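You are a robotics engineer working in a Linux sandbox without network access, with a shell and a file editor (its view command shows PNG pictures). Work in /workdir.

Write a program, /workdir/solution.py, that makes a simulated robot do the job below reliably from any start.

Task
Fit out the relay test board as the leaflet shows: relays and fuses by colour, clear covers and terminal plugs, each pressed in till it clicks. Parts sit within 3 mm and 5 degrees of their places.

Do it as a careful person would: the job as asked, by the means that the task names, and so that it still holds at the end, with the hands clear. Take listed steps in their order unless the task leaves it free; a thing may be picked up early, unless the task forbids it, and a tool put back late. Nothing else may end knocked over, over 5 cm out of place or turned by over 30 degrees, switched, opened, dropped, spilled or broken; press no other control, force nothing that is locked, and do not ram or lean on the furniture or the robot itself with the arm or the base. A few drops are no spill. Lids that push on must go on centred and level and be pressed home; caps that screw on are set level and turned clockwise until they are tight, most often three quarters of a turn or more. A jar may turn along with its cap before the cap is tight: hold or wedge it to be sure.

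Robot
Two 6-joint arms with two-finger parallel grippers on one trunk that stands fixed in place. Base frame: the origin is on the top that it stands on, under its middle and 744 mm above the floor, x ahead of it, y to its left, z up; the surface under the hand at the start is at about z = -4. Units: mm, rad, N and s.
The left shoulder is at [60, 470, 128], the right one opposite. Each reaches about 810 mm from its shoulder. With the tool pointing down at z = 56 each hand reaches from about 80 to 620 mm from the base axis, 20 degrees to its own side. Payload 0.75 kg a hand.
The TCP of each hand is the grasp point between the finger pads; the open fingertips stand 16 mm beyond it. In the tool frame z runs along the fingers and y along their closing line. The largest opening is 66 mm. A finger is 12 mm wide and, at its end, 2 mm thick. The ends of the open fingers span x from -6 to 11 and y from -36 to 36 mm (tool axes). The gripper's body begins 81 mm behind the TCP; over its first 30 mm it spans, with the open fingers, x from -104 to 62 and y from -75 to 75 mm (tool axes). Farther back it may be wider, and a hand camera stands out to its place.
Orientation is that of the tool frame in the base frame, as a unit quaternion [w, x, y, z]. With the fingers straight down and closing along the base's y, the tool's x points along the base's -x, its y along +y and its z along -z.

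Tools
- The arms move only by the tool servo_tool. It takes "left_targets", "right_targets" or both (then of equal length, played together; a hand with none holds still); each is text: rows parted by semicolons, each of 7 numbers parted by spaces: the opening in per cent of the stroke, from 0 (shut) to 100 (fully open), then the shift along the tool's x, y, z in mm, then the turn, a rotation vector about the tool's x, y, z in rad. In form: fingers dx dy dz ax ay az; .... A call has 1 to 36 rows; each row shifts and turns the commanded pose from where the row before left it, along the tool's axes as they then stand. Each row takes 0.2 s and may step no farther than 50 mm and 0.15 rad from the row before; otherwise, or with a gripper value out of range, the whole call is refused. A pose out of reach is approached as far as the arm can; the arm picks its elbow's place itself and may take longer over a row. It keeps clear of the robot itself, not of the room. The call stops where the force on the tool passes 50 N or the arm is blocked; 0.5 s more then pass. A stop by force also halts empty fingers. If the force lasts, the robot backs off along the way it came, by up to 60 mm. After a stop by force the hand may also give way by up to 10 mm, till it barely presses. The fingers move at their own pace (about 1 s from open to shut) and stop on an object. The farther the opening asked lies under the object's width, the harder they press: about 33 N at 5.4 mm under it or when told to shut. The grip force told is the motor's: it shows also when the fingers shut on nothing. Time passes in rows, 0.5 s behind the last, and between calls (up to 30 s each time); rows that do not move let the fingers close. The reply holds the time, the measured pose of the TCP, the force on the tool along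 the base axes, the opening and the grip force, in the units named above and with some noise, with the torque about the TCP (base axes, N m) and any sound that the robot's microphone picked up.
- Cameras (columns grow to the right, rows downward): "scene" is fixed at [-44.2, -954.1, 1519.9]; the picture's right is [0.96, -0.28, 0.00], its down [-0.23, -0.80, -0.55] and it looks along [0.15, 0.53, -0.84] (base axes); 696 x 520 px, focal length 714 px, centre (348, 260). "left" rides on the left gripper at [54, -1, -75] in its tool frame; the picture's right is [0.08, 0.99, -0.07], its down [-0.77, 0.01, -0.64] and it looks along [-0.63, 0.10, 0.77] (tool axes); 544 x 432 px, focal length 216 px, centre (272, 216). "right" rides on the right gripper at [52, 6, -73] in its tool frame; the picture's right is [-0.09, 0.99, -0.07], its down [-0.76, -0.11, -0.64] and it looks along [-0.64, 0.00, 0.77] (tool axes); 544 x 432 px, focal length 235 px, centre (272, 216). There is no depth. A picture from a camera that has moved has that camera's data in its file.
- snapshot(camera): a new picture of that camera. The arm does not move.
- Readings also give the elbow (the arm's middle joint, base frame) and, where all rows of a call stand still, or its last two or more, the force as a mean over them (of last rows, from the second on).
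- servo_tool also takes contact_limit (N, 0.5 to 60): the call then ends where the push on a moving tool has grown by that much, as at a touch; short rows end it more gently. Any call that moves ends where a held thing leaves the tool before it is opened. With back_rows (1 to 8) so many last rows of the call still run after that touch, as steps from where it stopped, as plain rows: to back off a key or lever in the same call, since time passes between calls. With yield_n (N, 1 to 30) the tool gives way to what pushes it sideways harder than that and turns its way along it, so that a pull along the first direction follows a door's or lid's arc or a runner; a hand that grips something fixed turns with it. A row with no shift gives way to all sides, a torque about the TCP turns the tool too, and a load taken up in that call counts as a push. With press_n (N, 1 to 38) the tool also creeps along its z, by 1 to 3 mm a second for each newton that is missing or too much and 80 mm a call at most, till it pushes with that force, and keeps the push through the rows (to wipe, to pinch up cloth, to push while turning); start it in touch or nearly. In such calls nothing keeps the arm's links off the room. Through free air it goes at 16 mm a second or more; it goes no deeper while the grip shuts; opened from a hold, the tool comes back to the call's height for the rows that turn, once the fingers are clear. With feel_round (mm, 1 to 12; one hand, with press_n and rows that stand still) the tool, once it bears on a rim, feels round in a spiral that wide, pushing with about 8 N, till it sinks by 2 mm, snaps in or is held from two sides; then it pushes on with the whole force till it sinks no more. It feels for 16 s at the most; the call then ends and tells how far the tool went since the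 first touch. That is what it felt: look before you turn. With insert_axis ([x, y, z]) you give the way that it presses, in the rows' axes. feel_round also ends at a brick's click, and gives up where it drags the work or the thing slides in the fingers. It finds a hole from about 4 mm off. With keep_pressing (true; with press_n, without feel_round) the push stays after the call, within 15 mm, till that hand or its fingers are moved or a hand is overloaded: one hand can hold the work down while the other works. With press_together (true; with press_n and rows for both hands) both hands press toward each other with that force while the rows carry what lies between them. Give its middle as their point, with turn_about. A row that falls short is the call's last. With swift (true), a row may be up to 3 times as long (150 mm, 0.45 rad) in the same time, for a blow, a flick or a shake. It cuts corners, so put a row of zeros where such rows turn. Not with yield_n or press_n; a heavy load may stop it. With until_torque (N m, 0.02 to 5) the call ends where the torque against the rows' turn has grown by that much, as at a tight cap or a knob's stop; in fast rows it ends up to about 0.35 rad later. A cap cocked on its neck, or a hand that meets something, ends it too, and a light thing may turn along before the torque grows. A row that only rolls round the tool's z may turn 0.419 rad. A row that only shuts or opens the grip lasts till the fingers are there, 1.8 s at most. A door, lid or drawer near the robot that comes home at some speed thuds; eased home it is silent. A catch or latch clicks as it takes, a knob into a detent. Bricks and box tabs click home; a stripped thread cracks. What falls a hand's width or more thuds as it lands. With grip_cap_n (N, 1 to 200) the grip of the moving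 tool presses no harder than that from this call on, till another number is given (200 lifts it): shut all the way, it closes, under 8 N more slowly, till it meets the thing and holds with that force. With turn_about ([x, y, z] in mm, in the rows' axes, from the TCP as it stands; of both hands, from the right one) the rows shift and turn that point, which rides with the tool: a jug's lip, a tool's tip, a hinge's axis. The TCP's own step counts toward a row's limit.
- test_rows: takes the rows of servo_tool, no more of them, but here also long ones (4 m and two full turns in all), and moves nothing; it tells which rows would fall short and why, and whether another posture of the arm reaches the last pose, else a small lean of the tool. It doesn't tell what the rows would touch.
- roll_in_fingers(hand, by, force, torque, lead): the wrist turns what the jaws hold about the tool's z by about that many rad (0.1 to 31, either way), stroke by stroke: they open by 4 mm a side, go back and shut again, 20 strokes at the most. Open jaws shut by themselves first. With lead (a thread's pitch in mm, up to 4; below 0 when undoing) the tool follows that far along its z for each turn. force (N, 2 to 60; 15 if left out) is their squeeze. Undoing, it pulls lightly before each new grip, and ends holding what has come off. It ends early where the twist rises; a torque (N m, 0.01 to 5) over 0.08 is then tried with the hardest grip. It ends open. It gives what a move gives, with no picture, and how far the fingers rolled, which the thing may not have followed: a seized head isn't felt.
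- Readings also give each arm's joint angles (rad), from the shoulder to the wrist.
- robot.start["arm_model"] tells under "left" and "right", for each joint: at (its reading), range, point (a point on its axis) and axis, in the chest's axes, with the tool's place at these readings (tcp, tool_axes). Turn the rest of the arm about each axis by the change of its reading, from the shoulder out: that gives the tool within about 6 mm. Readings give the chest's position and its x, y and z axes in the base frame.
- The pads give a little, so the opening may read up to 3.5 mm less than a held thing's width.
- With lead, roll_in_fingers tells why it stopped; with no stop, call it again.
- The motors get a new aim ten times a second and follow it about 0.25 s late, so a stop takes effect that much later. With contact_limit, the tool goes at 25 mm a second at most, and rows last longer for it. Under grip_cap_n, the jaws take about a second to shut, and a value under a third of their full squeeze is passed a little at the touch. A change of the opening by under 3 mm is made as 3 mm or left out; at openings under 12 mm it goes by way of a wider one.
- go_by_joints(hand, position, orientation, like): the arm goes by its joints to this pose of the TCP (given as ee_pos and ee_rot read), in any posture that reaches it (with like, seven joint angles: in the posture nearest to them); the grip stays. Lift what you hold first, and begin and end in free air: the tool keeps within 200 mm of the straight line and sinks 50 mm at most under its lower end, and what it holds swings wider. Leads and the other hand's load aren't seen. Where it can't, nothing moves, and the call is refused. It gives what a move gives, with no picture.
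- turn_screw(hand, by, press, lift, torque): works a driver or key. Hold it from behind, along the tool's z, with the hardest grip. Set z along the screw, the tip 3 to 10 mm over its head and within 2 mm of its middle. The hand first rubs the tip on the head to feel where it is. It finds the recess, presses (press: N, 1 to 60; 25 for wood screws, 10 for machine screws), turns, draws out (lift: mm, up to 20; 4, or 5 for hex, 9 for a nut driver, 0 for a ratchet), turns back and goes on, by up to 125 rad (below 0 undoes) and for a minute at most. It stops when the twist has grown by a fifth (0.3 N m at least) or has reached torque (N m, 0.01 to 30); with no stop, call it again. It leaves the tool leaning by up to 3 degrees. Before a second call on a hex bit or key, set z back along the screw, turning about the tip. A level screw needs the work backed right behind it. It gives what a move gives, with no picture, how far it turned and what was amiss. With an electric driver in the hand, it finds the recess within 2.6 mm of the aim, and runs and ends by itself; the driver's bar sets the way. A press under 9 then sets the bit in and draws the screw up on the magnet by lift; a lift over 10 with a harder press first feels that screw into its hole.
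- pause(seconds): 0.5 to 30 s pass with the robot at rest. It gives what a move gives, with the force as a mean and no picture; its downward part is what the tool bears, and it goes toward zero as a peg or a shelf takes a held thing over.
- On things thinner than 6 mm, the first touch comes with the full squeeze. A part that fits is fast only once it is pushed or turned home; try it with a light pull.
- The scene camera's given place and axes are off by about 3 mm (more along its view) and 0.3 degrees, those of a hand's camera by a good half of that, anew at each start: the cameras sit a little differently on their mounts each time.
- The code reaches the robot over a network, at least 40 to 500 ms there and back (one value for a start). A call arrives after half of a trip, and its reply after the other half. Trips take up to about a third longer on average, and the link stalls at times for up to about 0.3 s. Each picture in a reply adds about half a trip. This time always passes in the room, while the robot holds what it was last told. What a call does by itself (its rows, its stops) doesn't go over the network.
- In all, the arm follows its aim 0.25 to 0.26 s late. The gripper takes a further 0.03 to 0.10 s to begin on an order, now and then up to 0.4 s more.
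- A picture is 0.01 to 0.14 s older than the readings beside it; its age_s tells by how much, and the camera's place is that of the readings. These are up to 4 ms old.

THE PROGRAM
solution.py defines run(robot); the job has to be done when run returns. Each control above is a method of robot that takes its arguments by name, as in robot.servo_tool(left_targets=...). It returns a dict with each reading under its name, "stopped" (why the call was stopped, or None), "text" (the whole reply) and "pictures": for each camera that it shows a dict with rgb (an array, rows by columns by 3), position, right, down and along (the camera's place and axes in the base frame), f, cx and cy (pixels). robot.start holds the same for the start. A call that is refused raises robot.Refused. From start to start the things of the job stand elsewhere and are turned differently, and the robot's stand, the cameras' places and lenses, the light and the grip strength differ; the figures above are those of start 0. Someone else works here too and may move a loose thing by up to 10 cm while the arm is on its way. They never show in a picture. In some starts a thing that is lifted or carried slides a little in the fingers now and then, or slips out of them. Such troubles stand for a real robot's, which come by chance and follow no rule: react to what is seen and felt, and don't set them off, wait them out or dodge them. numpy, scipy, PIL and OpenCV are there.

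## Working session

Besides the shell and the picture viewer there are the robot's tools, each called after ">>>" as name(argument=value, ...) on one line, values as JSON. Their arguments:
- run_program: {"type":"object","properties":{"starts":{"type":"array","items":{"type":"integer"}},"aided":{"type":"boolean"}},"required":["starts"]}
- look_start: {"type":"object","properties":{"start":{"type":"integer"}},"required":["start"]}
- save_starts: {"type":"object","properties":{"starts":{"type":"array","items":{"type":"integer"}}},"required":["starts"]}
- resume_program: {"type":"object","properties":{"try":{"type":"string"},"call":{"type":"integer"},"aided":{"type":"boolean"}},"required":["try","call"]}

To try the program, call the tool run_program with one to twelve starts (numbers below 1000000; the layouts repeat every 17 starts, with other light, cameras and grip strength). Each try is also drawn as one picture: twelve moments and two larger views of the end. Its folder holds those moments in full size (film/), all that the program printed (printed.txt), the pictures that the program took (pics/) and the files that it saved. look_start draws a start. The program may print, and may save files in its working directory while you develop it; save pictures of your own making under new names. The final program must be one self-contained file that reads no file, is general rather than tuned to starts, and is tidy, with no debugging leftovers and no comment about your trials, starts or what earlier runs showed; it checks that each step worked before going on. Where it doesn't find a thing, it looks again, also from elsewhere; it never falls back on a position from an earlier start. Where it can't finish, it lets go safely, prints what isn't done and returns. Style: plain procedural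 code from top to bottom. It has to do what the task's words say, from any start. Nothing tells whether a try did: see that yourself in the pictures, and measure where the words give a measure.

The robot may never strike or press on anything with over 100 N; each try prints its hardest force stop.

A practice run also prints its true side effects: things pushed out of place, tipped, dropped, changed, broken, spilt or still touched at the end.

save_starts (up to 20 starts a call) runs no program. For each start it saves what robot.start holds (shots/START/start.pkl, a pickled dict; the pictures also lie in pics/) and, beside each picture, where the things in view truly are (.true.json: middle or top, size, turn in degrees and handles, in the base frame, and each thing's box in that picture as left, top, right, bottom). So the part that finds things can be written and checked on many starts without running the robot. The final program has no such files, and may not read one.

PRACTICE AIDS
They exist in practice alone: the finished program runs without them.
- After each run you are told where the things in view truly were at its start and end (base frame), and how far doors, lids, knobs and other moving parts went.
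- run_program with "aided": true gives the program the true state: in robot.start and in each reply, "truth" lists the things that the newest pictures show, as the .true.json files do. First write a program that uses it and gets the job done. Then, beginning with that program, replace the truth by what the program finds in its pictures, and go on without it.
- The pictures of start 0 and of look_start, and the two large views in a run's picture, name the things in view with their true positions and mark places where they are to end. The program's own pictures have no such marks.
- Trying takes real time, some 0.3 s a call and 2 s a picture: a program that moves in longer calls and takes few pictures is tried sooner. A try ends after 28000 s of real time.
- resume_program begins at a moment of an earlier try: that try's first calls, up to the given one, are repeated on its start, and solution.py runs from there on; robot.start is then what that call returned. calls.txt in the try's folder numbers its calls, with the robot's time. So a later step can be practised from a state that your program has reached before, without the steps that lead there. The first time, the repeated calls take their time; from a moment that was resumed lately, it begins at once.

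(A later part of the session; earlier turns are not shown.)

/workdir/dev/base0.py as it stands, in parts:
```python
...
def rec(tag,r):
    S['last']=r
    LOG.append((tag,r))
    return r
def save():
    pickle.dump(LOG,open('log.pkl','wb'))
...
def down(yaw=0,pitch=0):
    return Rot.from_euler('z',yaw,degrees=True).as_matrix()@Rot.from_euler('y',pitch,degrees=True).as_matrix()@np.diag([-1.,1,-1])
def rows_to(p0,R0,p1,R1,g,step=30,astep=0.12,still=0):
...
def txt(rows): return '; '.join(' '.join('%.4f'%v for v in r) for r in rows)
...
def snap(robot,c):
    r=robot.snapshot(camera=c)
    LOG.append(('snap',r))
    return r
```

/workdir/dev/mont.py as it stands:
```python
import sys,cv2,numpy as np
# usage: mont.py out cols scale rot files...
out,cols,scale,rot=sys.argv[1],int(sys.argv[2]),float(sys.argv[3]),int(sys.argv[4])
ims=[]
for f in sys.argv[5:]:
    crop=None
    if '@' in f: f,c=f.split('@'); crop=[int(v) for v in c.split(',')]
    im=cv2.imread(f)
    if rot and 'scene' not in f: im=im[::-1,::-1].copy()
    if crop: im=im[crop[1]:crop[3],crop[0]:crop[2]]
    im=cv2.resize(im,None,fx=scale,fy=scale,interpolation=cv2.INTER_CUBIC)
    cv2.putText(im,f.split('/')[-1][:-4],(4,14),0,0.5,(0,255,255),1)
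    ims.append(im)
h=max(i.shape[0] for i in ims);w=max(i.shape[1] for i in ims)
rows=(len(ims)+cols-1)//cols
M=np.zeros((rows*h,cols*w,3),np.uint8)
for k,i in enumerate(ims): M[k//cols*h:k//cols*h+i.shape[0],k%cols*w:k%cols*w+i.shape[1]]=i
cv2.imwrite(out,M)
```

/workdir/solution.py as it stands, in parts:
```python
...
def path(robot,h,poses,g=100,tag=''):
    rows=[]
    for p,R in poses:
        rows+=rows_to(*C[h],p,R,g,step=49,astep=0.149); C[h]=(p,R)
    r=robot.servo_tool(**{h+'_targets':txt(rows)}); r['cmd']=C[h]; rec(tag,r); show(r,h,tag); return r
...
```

```bash
cd /workdir && cat > dev/kin.py <<'E'
import numpy as np
from scipy.spatial.transform import Rotation as Rot
J=[0,1,3,4,5,6]
def rotv(v):
    return Rot.from_rotvec(v).as_matrix()
def model(start,h):
    m=start['arm_model'][h]
    c=np.array([0,0,128.])
    return dict(at=np.array(m['at'])[J],pt=np.array(m['point'])[J]+c,ax=np.array(m['axis'])[J],tcp=np.array(m['tcp'])+c,R=np.array(m['tool_axes']).T)
def fk(m,q):
    R=np.eye(3);t=np.zeros(3);A=[];P=[]
    for j in range(6):
        A.append(R@m['ax'][j]);P.append(R@m['pt'][j]+t)
        Q=rotv(m['ax'][j]/np.linalg.norm(m['ax'][j])*(q[j]-m['at'][j]))
        t=t+R@(m['pt'][j]-Q@m['pt'][j]);R=R@Q
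    p=R@m['tcp']+t
    A=np.array(A);P=np.array(P)
    return p,R@m['R'],np.vstack([np.cross(A,p-P).T,A.T])
def ik(m,p,R,q):
    q=np.array(q,float)
    for i in range(30):
        p1,R1,Jm=fk(m,q)
        e=np.r_[p-p1,Rot.from_matrix(R@R1.T).as_rotvec()]
        q+=np.linalg.solve(Jm,e)
        if np.abs(e).max()<1e-6: break
    return q
def pose(r,h):
    q=r[h+'_ee_rot']
    return np.array(r[h+'_ee_pos'],float),Rot.from_quat([q[1],q[2],q[3],q[0]]).as_matrix()
E
cat > tmp/a.py <<'E'
import sys,pickle; sys.path.insert(0,'dev')
from kin import *
np.set_printoptions(suppress=True,linewidth=200,precision=1)
L=pickle.load(open('runs/004_start0/log.pkl','rb'))
m=model(L[0][1],'left')
print(pose(L[0][1],'left')[1].round(4).tolist(), m['R'].tolist())
D=[]
qp=None
for tag,r in L[2:]:
    q=np.array(r['left_joint angles'])[J]; q=np.radians(np.round(np.degrees(q),1))
    p,R,_=fk(m,q); D.append(p-r['left_ee_pos'])
    qc=ik(m,*r['cmd'],q)
    if qp is not None: print(tag,'dcmd',((qc-qcp)*1000).round().astype(int),'dq',((q-qp)*1000).round().astype(int),'e',((q-qc)*1000).round().astype(int))
    qp=q;qcp=qc
print(np.std(D,0),np.mean(D,0))
E
python3 tmp/a.py | sed 's/  */ /g; s/\[ /[/g'
```

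```text
[[-0.9999, 0.0061, -0.01], [0.0059, 0.9999, 0.012], [0.01, 0.012, -0.9999]] [[-0.9999, 0.005, -0.0096], [0.0049, 0.9999, 0.0127], [0.0097, 0.0126, -0.9999]]
same dcmd [0 0 0 0 0 0] dq [0 2 0 0 -2 0] e [-2 -6 -12 -2 14 -5]
same dcmd [0 0 0 0 0 0] dq [0 0 0 0 0 0] e [-2 -6 -12 -2 14 -5]
s0 dcmd [-3 2 -4 0 2 -3] dq [0 3 0 0 0 0] e [0 -5 -8 -2 12 -2]
s0 dcmd [-3 2 -4 0 2 -3] dq [-2 2 0 0 0 0] e [1 -5 -3 -2 10 0]
s0 dcmd [-3 2 -4 0 2 -3] dq [0 5 -5 0 0 0] e [4 -3 -4 -2 8 3]
s0 dcmd [-3 3 -4 0 2 -3] dq [-3 2 0 0 0 -2] e [3 -3 0 -2 7 4]
s0 dcmd [-3 3 -4 0 2 -3] dq [-3 0 -2 0 0 -5] e [2 -6 3 -2 5 1]
s0 dcmd [3 -3 4 0 -2 3] dq [0 0 0 0 0 0] e [0 -3 -2 -2 7 -1]
s0 dcmd [3 -3 4 0 -2 3] dq [0 0 2 0 -3 2] e [-3 -1 -4 -2 5 -2]
s0 dcmd [3 -2 4 0 -2 3] dq [3 0 5 0 -5 3] e [-2 2 -3 -2 1 -1]
s0 dcmd [3 -2 4 0 -2 3] dq [2 0 3 0 0 0] e [-3 4 -4 -2 3 -4]
s0 dcmd [3 -2 4 0 -2 3] dq [3 0 2 0 -2 3] e [-2 7 -7 -2 3 -3]
s0 dcmd [3 -2 4 0 -2 3] dq [2 0 7 0 -3 3] e [-3 9 -4 -2 1 -2]
s0 dcmd [3 -2 4 0 -2 3] dq [3 0 2 0 0 2] e [-2 11 -6 -2 3 -3]
s0 dcmd [3 -2 4 0 -2 3] dq [2 0 2 0 0 2] e [-3 14 -9 -2 5 -4]
s0 dcmd [3 -2 4 0 -2 3] dq [2 0 5 0 -2 3] e [-4 16 -7 -2 5 -4]
s0 dcmd [-3 2 -4 0 2 -3] dq [0 0 0 0 0 0] e [-2 14 -3 -2 3 -1]
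s0 dcmd [-3 2 -4 0 2 -3] dq [0 0 0 0 0 0] e [1 11 1 -2 1 2]
s0 dcmd [-3 2 -4 0 2 -3] dq [-3 0 0 0 0 -3] e [0 9 5 -2 0 1]
s0 dcmd [-3 2 -4 0 2 -3] dq [-2 0 0 0 0 -2] e [1 7 9 -2 -2 2]
s1 dcmd [-1 -5 9 0 -4 -1] dq [-2 0 0 0 0 -3] e [1 12 1 -2 1 0]
s1 dcmd [-1 -5 8 0 -3 -1] dq [0 0 0 0 0 0] e [2 17 -8 -2 5 1]
s1 dcmd [-1 -5 8 0 -3 -1] dq [-2 0 10 0 -5 -2] e [2 21 -6 -2 3 1]
s1 dcmd [-1 -5 8 0 -3 -1] dq [0 -5 7 0 -3 0] e [3 21 -7 -2 3 2]
s1 dcmd [-1 -5 8 0 -3 -1] dq [-2 -3 5 0 0 -2] e [3 22 -10 -2 6 2]
s1 dcmd [1 5 -8 0 3 1] dq [0 0 2 0 -3 0] e [1 18 0 -2 0 0]
s1 dcmd [1 5 -8 0 3 1] dq [0 0 -5 0 2 0] e [0 13 3 -2 -2 -1]
s1 dcmd [1 5 -8 0 3 1] dq [0 0 -9 0 3 0] e [-1 8 3 -2 -2 -2]
s1 dcmd [1 5 -8 0 3 1] dq [0 0 -5 0 2 0] e [-3 3 6 -2 -4 -4]
s1 dcmd [1 5 -9 0 4 1] dq [2 0 -7 0 2 2] e [-2 -2 7 -2 -6 -3]
s1 dcmd [1 5 -9 0 4 1] dq [0 3 -14 0 5 2] e [-4 -4 2 -2 -4 -3]
s1 dcmd [1 5 -9 0 4 1] dq [3 3 -9 0 5 2] e [-1 -5 2 -2 -2 -2]
s1 dcmd [1 5 -9 0 4 1] dq [0 5 -5 0 3 2] e [-3 -5 5 -2 -2 -2]
s1 dcmd [1 5 -9 0 4 1] dq [2 3 -5 0 0 0] e [-2 -7 9 -2 -6 -3]
s1 dcmd [-1 -5 9 0 -4 -1] dq [0 0 -3 0 2 0] e [-1 -2 -3 -2 -1 -2]
s1 dcmd [-1 -5 9 0 -4 -1] dq [0 0 7 0 0 0] e [0 3 -5 -2 3 -1]
s1 dcmd [-1 -5 9 0 -4 -1] dq [0 0 3 0 -2 0] e [2 9 -10 -2 5 1]
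s1 dcmd [-1 -5 9 0 -4 -1] dq [0 0 14 0 -5 0] e [3 14 -5 -2 3 2]
s2 dcmd [0 -1 -3 0 4 0] dq [0 0 0 0 0 0] e [3 15 -2 -2 -1 2]
s2 dcmd [0 -1 -3 0 4 0] dq [-2 0 0 0 3 -2] e [1 16 1 -2 -2 0]
s2 dcmd [0 -1 -3 0 4 0] dq [0 0 0 0 2 0] e [1 17 5 -2 -4 0]
s2 dcmd [0 -1 -3 0 4 0] dq [0 0 0 0 2 0] e [1 18 8 -2 -7 0]
s2 dcmd [0 -1 -3 0 4 0] dq [0 0 -5 0 5 0] e [1 19 6 -2 -6 0]
s2 dcmd [0 1 3 0 -4 0] dq [0 0 0 0 0 0] e [1 18 2 -2 -2 0]
s2 dcmd [0 1 3 0 -4 0] dq [0 0 0 0 0 0] e [1 17 -1 -2 3 0]
s2 dcmd [0 1 3 0 -4 0] dq [0 0 0 0 -2 0] e [1 16 -4 -2 5 0]
s2 dcmd [0 1 3 0 -4 0] dq [0 0 0 0 -5 0] e [1 15 -7 -2 4 0]
s2 dcmd [0 1 3 0 -4 0] dq [0 0 0 0 -2 0] e [1 14 -10 -2 7 0]
s2 dcmd [0 1 3 0 -4 0] dq [0 0 7 0 -5 0] e [1 12 -6 -2 6 0]
s2 dcmd [0 1 3 0 -4 0] dq [0 0 3 0 -7 0] e [1 11 -6 -2 3 0]
s2 dcmd [0 1 3 0 -4 0] dq [0 0 3 0 -3 0] e [1 10 -5 -2 4 0]
s2 dcmd [0 1 3 0 -4 0] dq [0 0 2 0 -5 0] e [1 9 -6 -2 3 0]
s2 dcmd [0 -1 -3 0 4 0] dq [0 0 2 0 0 0] e [1 10 -2 -2 -2 0]
s2 dcmd [0 -1 -3 0 4 0] dq [0 0 0 0 0 0] e [1 11 1 -2 -6 0]
s2 dcmd [0 -1 -3 0 4 0] dq [0 0 0 0 5 0] e [1 12 4 -2 -5 0]
s2 dcmd [0 -1 -3 0 4 0] dq [0 0 -5 0 7 0] e [1 14 2 -2 -2 0]
go dcmd [-2 56 -33 0 -22 -2] dq [0 35 -31 0 -14 0] e [3 -7 4 -2 6 2]
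dith dcmd [0 0 0 0 0 0] dq [-2 16 -9 -3 -2 3] e [1 9 -5 -6 4 6]
go dcmd [26 -140 118 0 22 26] dq [28 -124 110 0 19 26] e [3 24 -12 -6 2 5]
dith dcmd [0 0 0 0 0 0] dq [-2 -14 16 0 -5 0] e [1 10 3 -6 -3 5]
go dcmd [-41 59 -49 0 -11 -41] dq [-40 37 -37 0 -9 -35] e [1 -12 15 -6 -1 11]
dith dcmd [0 0 0 0 0 0] dq [0 19 -14 2 7 -7] e [1 7 1 -4 6 4]
go dcmd [-27 31 22 0 -53 -27] dq [-26 19 7 0 -44 -23] e [2 -5 -14 -4 15 8]
dith dcmd [0 0 0 0 0 0] dq [0 10 14 -3 -10 -2] e [2 6 0 -8 4 6]
go dcmd [34 80 -237 0 158 34] dq [33 63 -229 0 155 31] e [1 -11 9 -8 2 4]
dith dcmd [0 0 0 0 0 0] dq [2 21 -7 3 2 2] e [3 10 2 -4 4 6]
go dcmd [20 -154 289 0 -135 20] dq [14 -145 279 0 -127 14] e [-3 19 -8 -4 11 0]
dith dcmd [0 0 0 0 0 0] dq [7 -10 14 -5 -9 10] e [4 9 6 -9 3 10]
[0.2 0.2 0.2] [-0.1 -0. -0. ]
```

```bash
cd /workdir
cat > tmp/a.py <<'E'
import pickle,numpy as np
np.set_printoptions(suppress=True,precision=1)
def ray(c,u,v): return c['along']+(u-c['cx'])/c['f']*c['right']+(v-c['cy'])/c['f']*c['down']
c=pickle.load(open('shots/0/start.pkl','rb'))['pictures']['scene']
def at(u,v,z):
    d=ray(c,u,v);return c['position']+d*(z-c['position'][2])/d[2]
a=at(398.5,206,-4);b=at(488.5,314.5,-4);print(a,b,np.linalg.norm(a-b))
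e=(b-a)/np.linalg.norm(b-a)
for p,(u,v) in ((a,(452,120)),(b,(558,230))):
    d=ray(c,u,v);t=((p-c['position'])@e)/(d@e);print(c['position']+t*d)
E
python3 tmp/a.py
```

```text
[413.8 137.4  -4. ] [ 518.9 -239.1   -4. ] 390.8828470343889
[549.1 175.2 244.4]
[ 655.  -201.1  244. ]
```

```bash
cd /workdir && cat >> dev/base0.py <<'E'
C={}
def go(robot,h,p,R,g=100,tag='go',step=30,**kw):
    p0,R0=C[h]; p=np.array(p,float)
    rows=rows_to(p0,R0,p,R,g,step=step)
    for i in range(0,len(rows),36):
        r=robot.servo_tool(**{h+'_targets':txt(rows[i:i+36])},**kw)
    C[h]=(p,R); r['cmd']=(p,R); r['hand']=h; rec(tag,r)
    if r['stopped']: print('STOP',r['stopped'])
    return r
def show(r,h,tag):
    p,R=C[h];p1,R1=pose(r,h)
    print(tag,np.round(p,1),'err',np.round(p1-p,1),np.round(Rot.from_matrix(R1@R.T).as_rotvec(degrees=True),2),'F',r[h+'_wrist_force'],r[h+'_width'],r[h+'_grip_force'],r['stopped'] or '')
def begin(robot):
    rec('start',robot.start)
    for h in ('left','right'): C[h]=pose(robot.start,h)
def look(robot,h,p,R,g=100):
    go(robot,h,p,R,g); return snap(robot,h)
E
cat dev/base0.py - > solution.py <<'E'
def run(robot):
    begin(robot)
    A=np.array([414,137,-4.]);W=np.array([105,-376.5,0]);H=np.array([135.7,38,248.]);n=np.array([-0.834,-0.233,0.5])
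    go(robot,'right',[300,-330,220],down())
    go(robot,'left',[350,60,220],down(15,-30))
    for a,b in ((0.38,0.66),(0.38,0.3)):
        look(robot,'left',A+a*W+b*H+42*n,down(15,-30))
    look(robot,'left',[260,0,130],down())
    look(robot,'left',[260,0,100],down(-90))
    look(robot,'left',[260,40,70],down(-90,-20))
    look(robot,'left',[260,40,70],down(-45))
    look(robot,'left',[280,40,65],down(0,25))
    look(robot,'left',[230,40,65],down(0,25))
    look(robot,'left',[230,40,65],down(0,-30))
    look(robot,'left',[230,40,100],down(0,0))
    look(robot,'left',[250,230,100],down(0,25))
    look(robot,'left',[240,230,70],down(0,25))
    look(robot,'left',[225,205,65],down(26,-40))
    go(robot,'left',[250,209,90],down(26,0))
    look(robot,'left',[240,222,70],down(-64,-25))
    go(robot,'left',[250,230,90],down(0,0))
    look(robot,'left',[235,240,70],down(69,-25))
    go(robot,'left',[250,230,90],down(0,0))
    look(robot,'left',[330,250,75],down(0,20))
    look(robot,'left',[330,300,130],down(0,20))
    go(robot,'left',[250,330,200],down())
    snap(robot,'scene')
    go(robot,'right',[400,-160,220],down(15,-30))
    for a,b in ((0.62,0.66),(0.62,0.3),(0.86,0.3)):
        look(robot,'right',A+a*W+b*H+42*n,down(15,-30))
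    go(robot,'right',[300,-160,130],down())
    look(robot,'right',[260,0,130],down())
    look(robot,'right',[260,0,100],down(90))
    look(robot,'right',[260,-40,70],down(90,-20))
    look(robot,'right',[260,-40,70],down(150))
    look(robot,'right',[260,-40,70],down(45))
    look(robot,'right',[280,-40,65],down(0,25))
    go(robot,'right',[280,-40,100],down())
    look(robot,'right',[300,-270,100],down(-18,25))
    look(robot,'right',[240,-245,65],down(-18,25))
    look(robot,'right',[235,-240,50],down(-18,-40))
    look(robot,'right',[300,-260,90],down(-18))
    look(robot,'right',[310,-220,60],down(-108,-30))
    look(robot,'right',[300,-260,90],down(-18))
    look(robot,'right',[275,-395,55],down(-18,-35))
    go(robot,'right',[250,-330,200],down())
    snap(robot,'scene')
    save()
E
```

```text
(no output)
```

>>> run_program(starts=[17,34], aided=true)

```text
start 17: the program ran to its end; ended at 118 s after 78 calls; force stops 0; side effects: none; picture: runs/005_start17/film.png
truly, at the start (base frame, mm): blue relay middle [222.0, 337.0, 19.0], turned -119.0 degrees; yellow relay middle [256.0, 386.0, 19.0], turned -21.0 degrees; yellow relay middle [245.0, 262.0, 19.0], turned 159.0 degrees; blue relay middle [248.0, 209.0, 19.0], turned -64.0 degrees; relay cover middle [323.0, 383.0, 18.0], turned -159.0 degrees; relay cover middle [324.0, 318.0, 18.0], turned 21.0 degrees; relay cover middle [351.0, 267.0, 18.0], turned 15.0 degrees; relay cover middle [351.0, 213.0, 18.0], turned -172.0 degrees; red fuse middle [331.0, -296.0, 16.0], turned -108.0 degrees; red fuse middle [316.0, -344.0, 16.0], turned -108.0 degrees; blue fuse middle [357.0, -243.0, 16.0], turned 79.0 degrees; red fuse middle [287.0, -399.0, 15.0], turned 70.0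 degrees; terminal plug middle [262.0, -220.0, 12.0], turned -108.0 degrees; terminal plug middle [246.0, -269.0, 12.0], turned -108.0 degrees; terminal plug middle [230.0, -317.0, 12.0], turned -108.0 degrees; terminal plug middle [215.0, -365.0, 12.0], turned -108.0 degrees
truly, at the end (base frame, mm): blue relay middle [222.0, 337.0, 19.0], turned -119.0 degrees; yellow relay middle [256.0, 386.0, 19.0], turned -21.0 degrees; yellow relay middle [245.0, 262.0, 19.0], turned 159.0 degrees; blue relay middle [248.0, 209.0, 19.0], turned -64.0 degrees; relay cover middle [323.0, 383.0, 18.0], turned -159.0 degrees; relay cover middle [324.0, 318.0, 18.0], turned 21.0 degrees; relay cover middle [351.0, 267.0, 18.0], turned 15.0 degrees; relay cover middle [351.0, 213.0, 18.0], turned -172.0 degrees; red fuse middle [331.0, -296.0, 16.0], turned -108.0 degrees; red fuse middle [316.0, -344.0, 16.0], turned -108.0 degrees; blue fuse middle [357.0, -243.0, 16.0], turned 79.0 degrees; red fuse middle [287.0, -399.0, 15.0], turned 70.0 degrees; terminal plug middle [262.0, -220.0, 12.0], turned -108.0 degrees; terminal plug middle [246.0, -269.0, 12.0], turned -108.0 degrees; terminal plug middle [230.0, -317.0, 12.0], turned -108.0 degrees; terminal plug middle [215.0, -365.0, 12.0], turned -108.0 degrees

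start 34: the program ran to its end; ended at 103 s after 78 calls; force stops 0; side effects: none; picture: runs/005_start34/film.png
truly, at the start (base frame, mm): blue relay middle [222.0, 337.0, 19.0], turned -119.0 degrees; yellow relay middle [256.0, 386.0, 19.0], turned -21.0 degrees; yellow relay middle [245.0, 262.0, 19.0], turned 159.0 degrees; blue relay middle [248.0, 209.0, 19.0], turned -64.0 degrees; relay cover middle [323.0, 383.0, 18.0], turned -159.0 degrees; relay cover middle [324.0, 318.0, 18.0], turned 21.0 degrees; relay cover middle [351.0, 267.0, 18.0], turned 15.0 degrees; relay cover middle [351.0, 213.0, 18.0], turned -172.0 degrees; red fuse middle [331.0, -296.0, 16.0], turned -108.0 degrees; red fuse middle [316.0, -344.0, 16.0], turned -108.0 degrees; blue fuse middle [347.0, -248.0, 16.0], turned -108.0 degrees; red fuse middle [287.0, -399.0, 15.0], turned 70.0 degrees; terminal plug middle [262.0, -220.0, 12.0], turned -108.0 degrees; terminal plug middle [246.0, -269.0, 12.0], turned -108.0 degrees; terminal plug middle [230.0, -317.0, 12.0], turned -108.0 degrees; terminal plug middle [215.0, -365.0, 12.0], turned -108.0 degrees
truly, at the end (base frame, mm): blue relay middle [222.0, 337.0, 19.0], turned -119.0 degrees; yellow relay middle [256.0, 386.0, 19.0], turned -21.0 degrees; yellow relay middle [245.0, 262.0, 19.0], turned 159.0 degrees; blue relay middle [248.0, 209.0, 19.0], turned -64.0 degrees; relay cover middle [323.0, 383.0, 18.0], turned -159.0 degrees; relay cover middle [324.0, 318.0, 18.0], turned 21.0 degrees; relay cover middle [351.0, 267.0, 18.0], turned 15.0 degrees; relay cover middle [351.0, 213.0, 18.0], turned -172.0 degrees; red fuse middle [331.0, -296.0, 16.0], turned -108.0 degrees; red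 fuse middle [316.0, -344.0, 16.0], turned -108.0 degrees; blue fuse middle [347.0, -248.0, 16.0], turned -108.0 degrees; red fuse middle [287.0, -399.0, 15.0], turned 70.0 degrees; terminal plug middle [262.0, -220.0, 12.0], turned -108.0 degrees; terminal plug middle [246.0, -269.0, 12.0], turned -108.0 degrees; terminal plug middle [230.0, -317.0, 12.0], turned -108.0 degrees; terminal plug middle [215.0, -365.0, 12.0], turned -108.0 degrees
```

```bash
cd /workdir; cat > dev/dump.py <<'E'
import sys,pickle,cv2,os,glob
# dump.py run : writes the logged pictures to tmp/v/NN.png
L=pickle.load(open(sys.argv[1]+'/log.pkl','rb'))
d='tmp/'+(sys.argv[2] if len(sys.argv)>2 else 'v');os.makedirs(d,exist_ok=True)
for f in glob.glob(d+'/*'): os.remove(f)
k=0
for tag,r in L:
    if tag=='snap':
        for c,p in r['pictures'].items():
            cv2.imwrite(f'{d}/{k}{"scene" if c=="scene" else ""}.png',p['rgb'][...,::-1]);k+=1
print(k)
E
python3 dev/dump.py runs/005_start17 v; python3 dev/dump.py runs/005_start34 w; P=tmp/v; c=@150,120,400,320; python3 dev/mont.py tmp/a.png 3 2.6 1 $P/0.png$c $P/1.png$c $P/18.png$c $P/19.png$c $P/20.png$c tmp/w/20.png$c
```

```text
35
35
```

View /workdir/tmp/a.png

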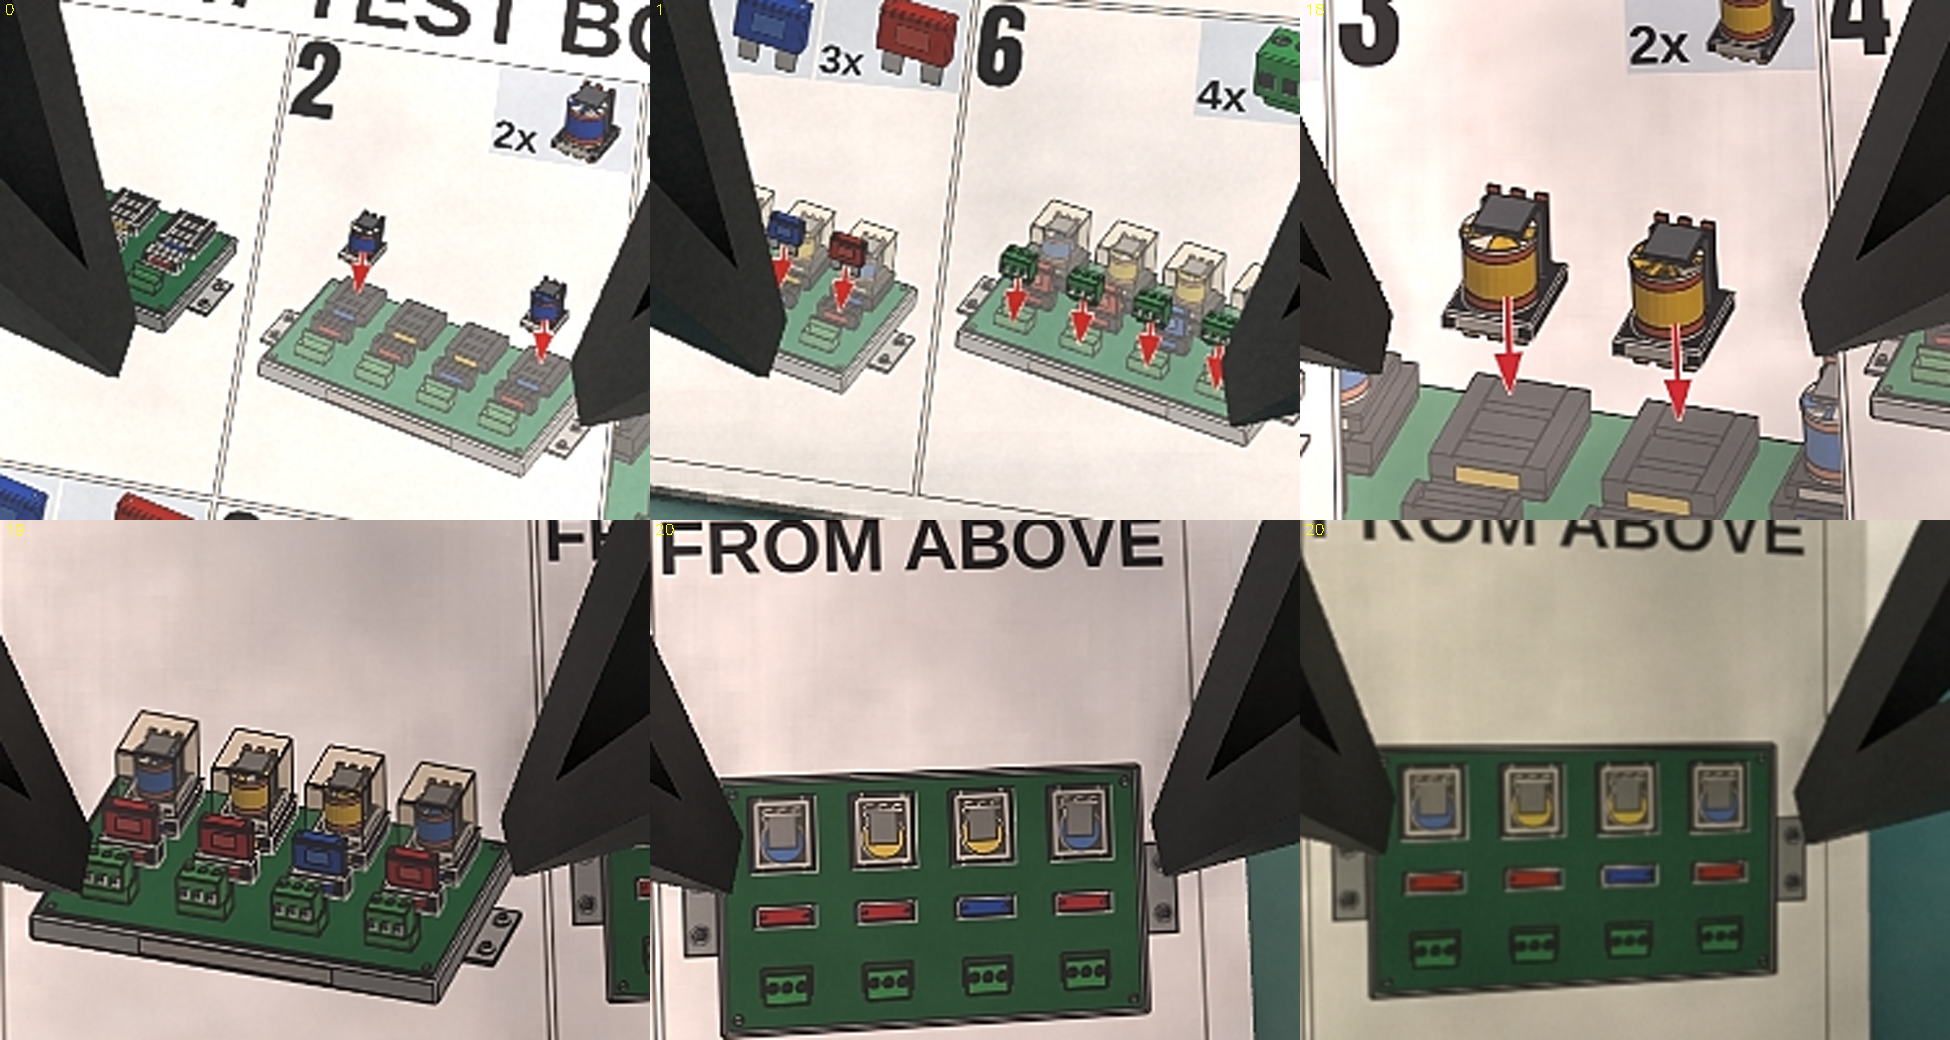

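```bash
cd /workdir && P=tmp/v; python3 dev/mont.py tmp/a.png 1 4 1 $P/2.png@80,200,480,432;  python3 dev/mont.py tmp/b.png 2 1.8 1 $P/4.png@0,130,544,432 $P/6.png@0,100,544,402 $P/8.png@0,130,544,432 $P/24.png@0,130,544,432
```

```text
(no output)
```

View /workdir/tmp/a.png

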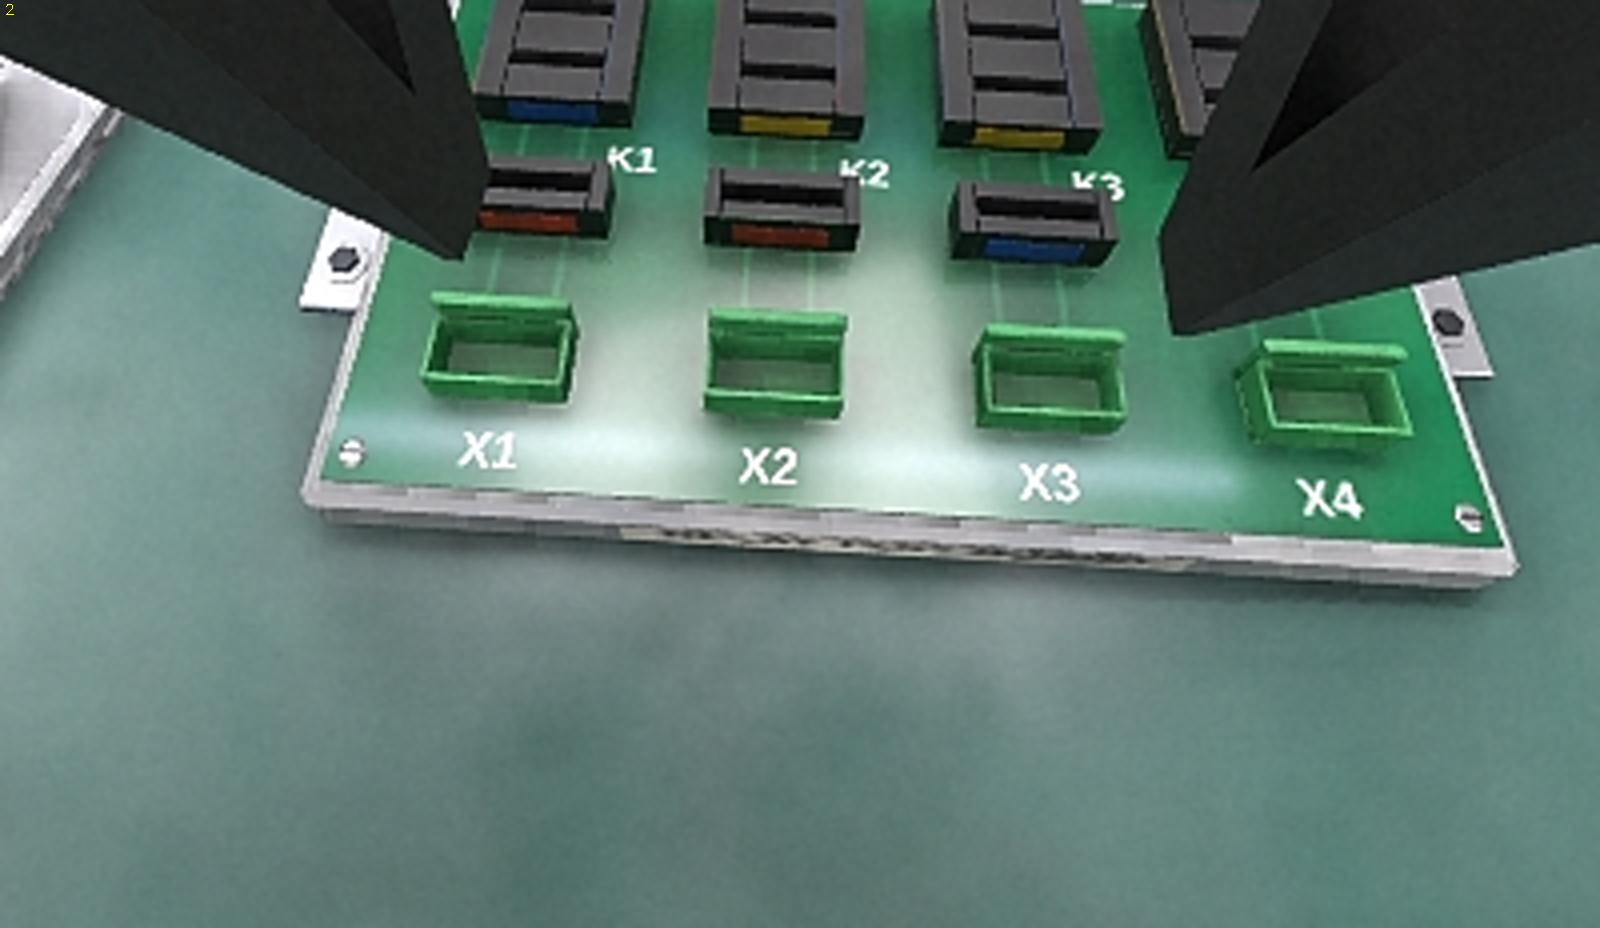

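View /workdir/tmp/b.png

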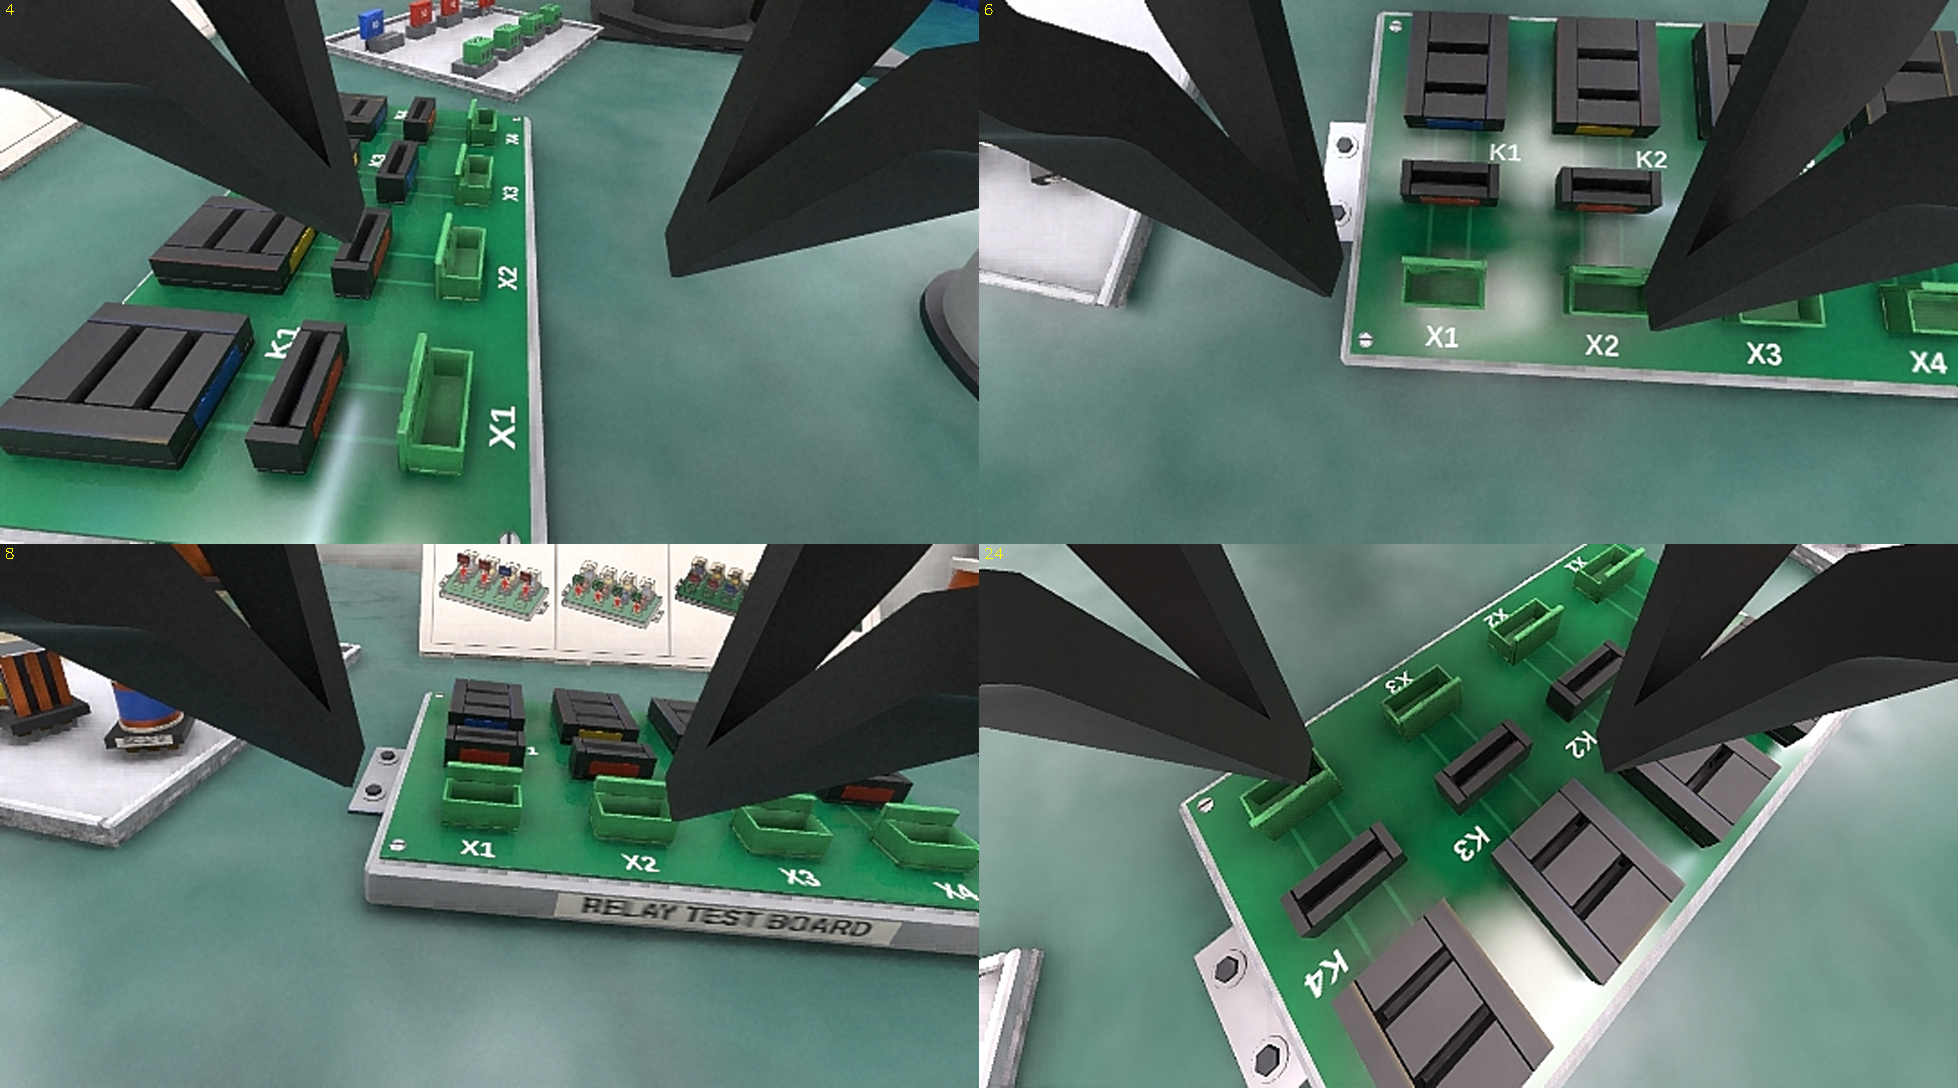

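```bash
cd /workdir && cat > dev/ann_board.py <<'E'
import sys,pickle,numpy as np
from scipy.optimize import least_squares
from scipy.spatial.transform import Rotation as Rot
L=pickle.load(open('runs/005_start17/log.pkl','rb'))
pics=[p for t,r in L if t=='snap' for p in r['pictures'].values()]
par=dict(kx0=12,kx1=50,kw=15,kh=8,fx0=-10,fx1=0,fw=14,fh=10,hx0=-38,hx1=-27,hw=11,hh=8,ht=12,sx=48,sy=90,px=52,py=94,s0=18,s1=21,s2=30,s3=33,sw=9,tx=55,ty=97)
A={4:((0,0),1.8,(0,130),'''kx1 Y1-kw kh 108 303;kx0 Y1-kw kh 250 314;kx0 Y1+kw kh 168 444;kx0 Y1+kw 0 180 470;kx1 Y2+kw kh 149 257;kx0 Y2+kw kh 276 266;kx0 Y2+kw 0 283 294;kx1 Y2+kw 0 159 286;
fx1 Y1-fw fh 302 321;fx0 Y1-fw fh 347 323;fx0 Y1+fw fh 301 443;fx1 Y1+fw fh 244 440;fx1 Y1+fw 0 254 470;fx0 Y1+fw 0 305 474;
hx0 Y1-hw hh 474 349;hx0 Y1+hw hh 459 452;hx0 Y1+hw 0 460 475;hx1 Y1+hw 0 402 471;hx1 Y1-hw ht 421 334;hx1 Y1+hw ht 398 432;
s1 Y1+sw kh 104 407;s0 Y1+sw kh 122 408;s1 Y1-sw kh 184 331;s0 Y1-sw kh 197 332;s3 Y1+sw kh 43 402;s2 Y1+sw kh 60 403;s3 Y1-sw kh 133 327;s2 Y1-sw kh 147 328'''),
6:((979,0),1.8,(0,100),'''sx sy 0 1396 26;-sx sy 0 1365 340;kx1 Y1+kw kh 1414 11;kx1 Y1-kw kh 1509 15;kx0 Y1+kw kh 1405 114;kx0 Y1-kw kh 1507 120;kx1 Y2+kw kh 1557 17;kx1 Y2-kw kh 1652 21;kx0 Y2+kw kh 1556 122;kx0 Y2-kw kh 1659 127;
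fx1 Y1+fw fh 1402 159;fx1 Y1-fw fh 1500 164;fx0 Y1+fw fh 1400 193;fx0 Y1-fw fh 1499 198;fx1 Y2+fw fh 1561 167;fx1 Y2-fw fh 1660 172;fx0 Y2+fw fh 1562 201;fx0 Y2-fw fh 1662 206;
hx1 Y1+hw ht 1403 257;hx1 Y1-hw ht 1485 261;hx0 Y1+hw hh 1402 304;hx0 Y1-hw hh 1484 309;px py 0 1385 15;-px py 0 1351 353'''),
24:((979,544),1.8,(0,130),'''-sx -sy 0 1206 805;kx0 Y3-kw kh 1492 857;kx0 Y3+kw kh 1573 779;kx1 Y3+kw kh 1685 884;kx1 Y3-kw kh 1602 984;kx0 Y4-kw kh 1333 999;kx0 Y4+kw kh 1444 899;kx1 Y4+kw kh 1553 1047;
fx0 Y4-fw fh 1280 902;fx0 Y4+fw fh 1379 822;fx1 Y4+fw fh 1406 854;fx1 Y4-fw fh 1306 938;fx0 Y3-fw fh 1434 778;fx0 Y3+fw fh 1509 718;fx1 Y3+fw fh 1531 741;fx1 Y3-fw fh 1456 803'''),
2:((0,0),4,(80,200),'''-sx sy 0 350 453;-sx -sy 0 1468 517;-px py 0 320 477;-px -py 0 1505 547;-tx ty 0 303 495;-tx -ty 0 1520 570;kx0 Y2+kw kh 708 107;kx0 Y2-kw kh 864 116;kx0 Y3+kw kh 940 120;kx0 Y3-kw kh 1102 129;kx0 Y1-kw kh 634 103;
fx1 Y2+fw fh 708 166;fx1 Y2-fw fh 860 175;fx0 Y2+fw fh 703 214;fx0 Y2-fw fh 860 223;fx0 Y3+fw fh 957 228;fx0 Y3-fw fh 1118 237;hx0 Y1+hw hh 421 378;hx0 Y1-hw hh 565 387;hx0 Y2+hw hh 703 394;hx0 Y2-hw hh 843 402;hx0 Y3+hw hh 982 410;hx0 Y3-hw hh 1127 418;hx0 Y4+hw hh 1272 428;hx0 Y4-hw hh 1414 437''')}
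def solve(A,par,const,p0,pics,yaw=0):
    keys=list(par)
    R0=Rot.from_euler('z',yaw,degrees=True).as_matrix()
    def res(x):
        env=dict(zip(keys,x));env.update(const);out=[]
        for i,(k,(o,sc,cr,t)) in enumerate(A.items()):
            c=pics[k];d=x[len(keys)+6*i:][:6]
            Rc=np.array([c['right'],c['down'],c['along']])
            for it in t.replace('\n','').split(';'):
                w=it.split();X=np.array([eval(e,{},env) for e in w[:3]],float)
                X=Rc@(Rot.from_rotvec(d[3:]).apply(R0@X)+p0+d[:3]-c['position'])
                u=544-((float(w[3])-o[0])/sc+cr[0]);v=432-((float(w[4])-o[1])/sc+cr[1])
                out+=[272+c['f']*X[0]/X[2]-u,216+c['f']*X[1]/X[2]-v]
        return np.r_[out,0.01*(x[:len(keys)]-list(par.values()))]
    s=least_squares(res,np.r_[list(par.values()),np.zeros(6*len(A))],loss='soft_l1',x_scale='jac')
    print({k:round(float(v),2) for k,v in zip(keys,s.x)},'rms',np.sqrt(np.mean(s.fun**2)),np.abs(s.fun).max())
    for i,k in enumerate(A):
        d=s.x[len(keys)+6*i:][:6];print(k,(d[:3]+p0).round(1),np.degrees(d[3:]).round(2))
if __name__=='__main__': solve(A,par,dict(Y1=69,Y2=23,Y3=-23,Y4=-69),np.array([256,0,10.]),pics)
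E
python3 dev/ann_board.py; P=tmp/v; python3 dev/mont.py tmp/a.png 2 2.4 1 $P/11.png@80,170,480,390 $P/12.png@80,190,480,410 $P/13.png@80,190,480,410 $P/14.png@80,190,480,410
```

```text
{'kx0': 14.7, 'kx1': 50.64, 'kw': 15.31, 'kh': 9.26, 'fx0': -10.05, 'fx1': 0.16, 'fw': 14.11, 'fh': 10.9, 'hx0': -41.02, 'hx1': -28.68, 'hw': 11.48, 'hh': 8.56, 'ht': 12.94, 'sx': 51.27, 'sy': 91.21, 'px': 55.26, 'py': 95.19, 's0': 26.72, 's1': 30.36, 's2': 39.38, 's3': 42.83, 'sw': 10.17, 'tx': 58.36, 'ty': 96.78} rms 1.0787462863059831 6.090445314598924
4 [256.6   9.3  22.2] [ 3.25 -0.6   2.47]
6 [258.    2.8  28. ] [ 2.49 -0.27  2.65]
24 [263.2 -10.   28.2] [2.24 1.38 8.01]
2 [260.3   1.6  35.7] [ 2.53 -1.94  4.  ]
```

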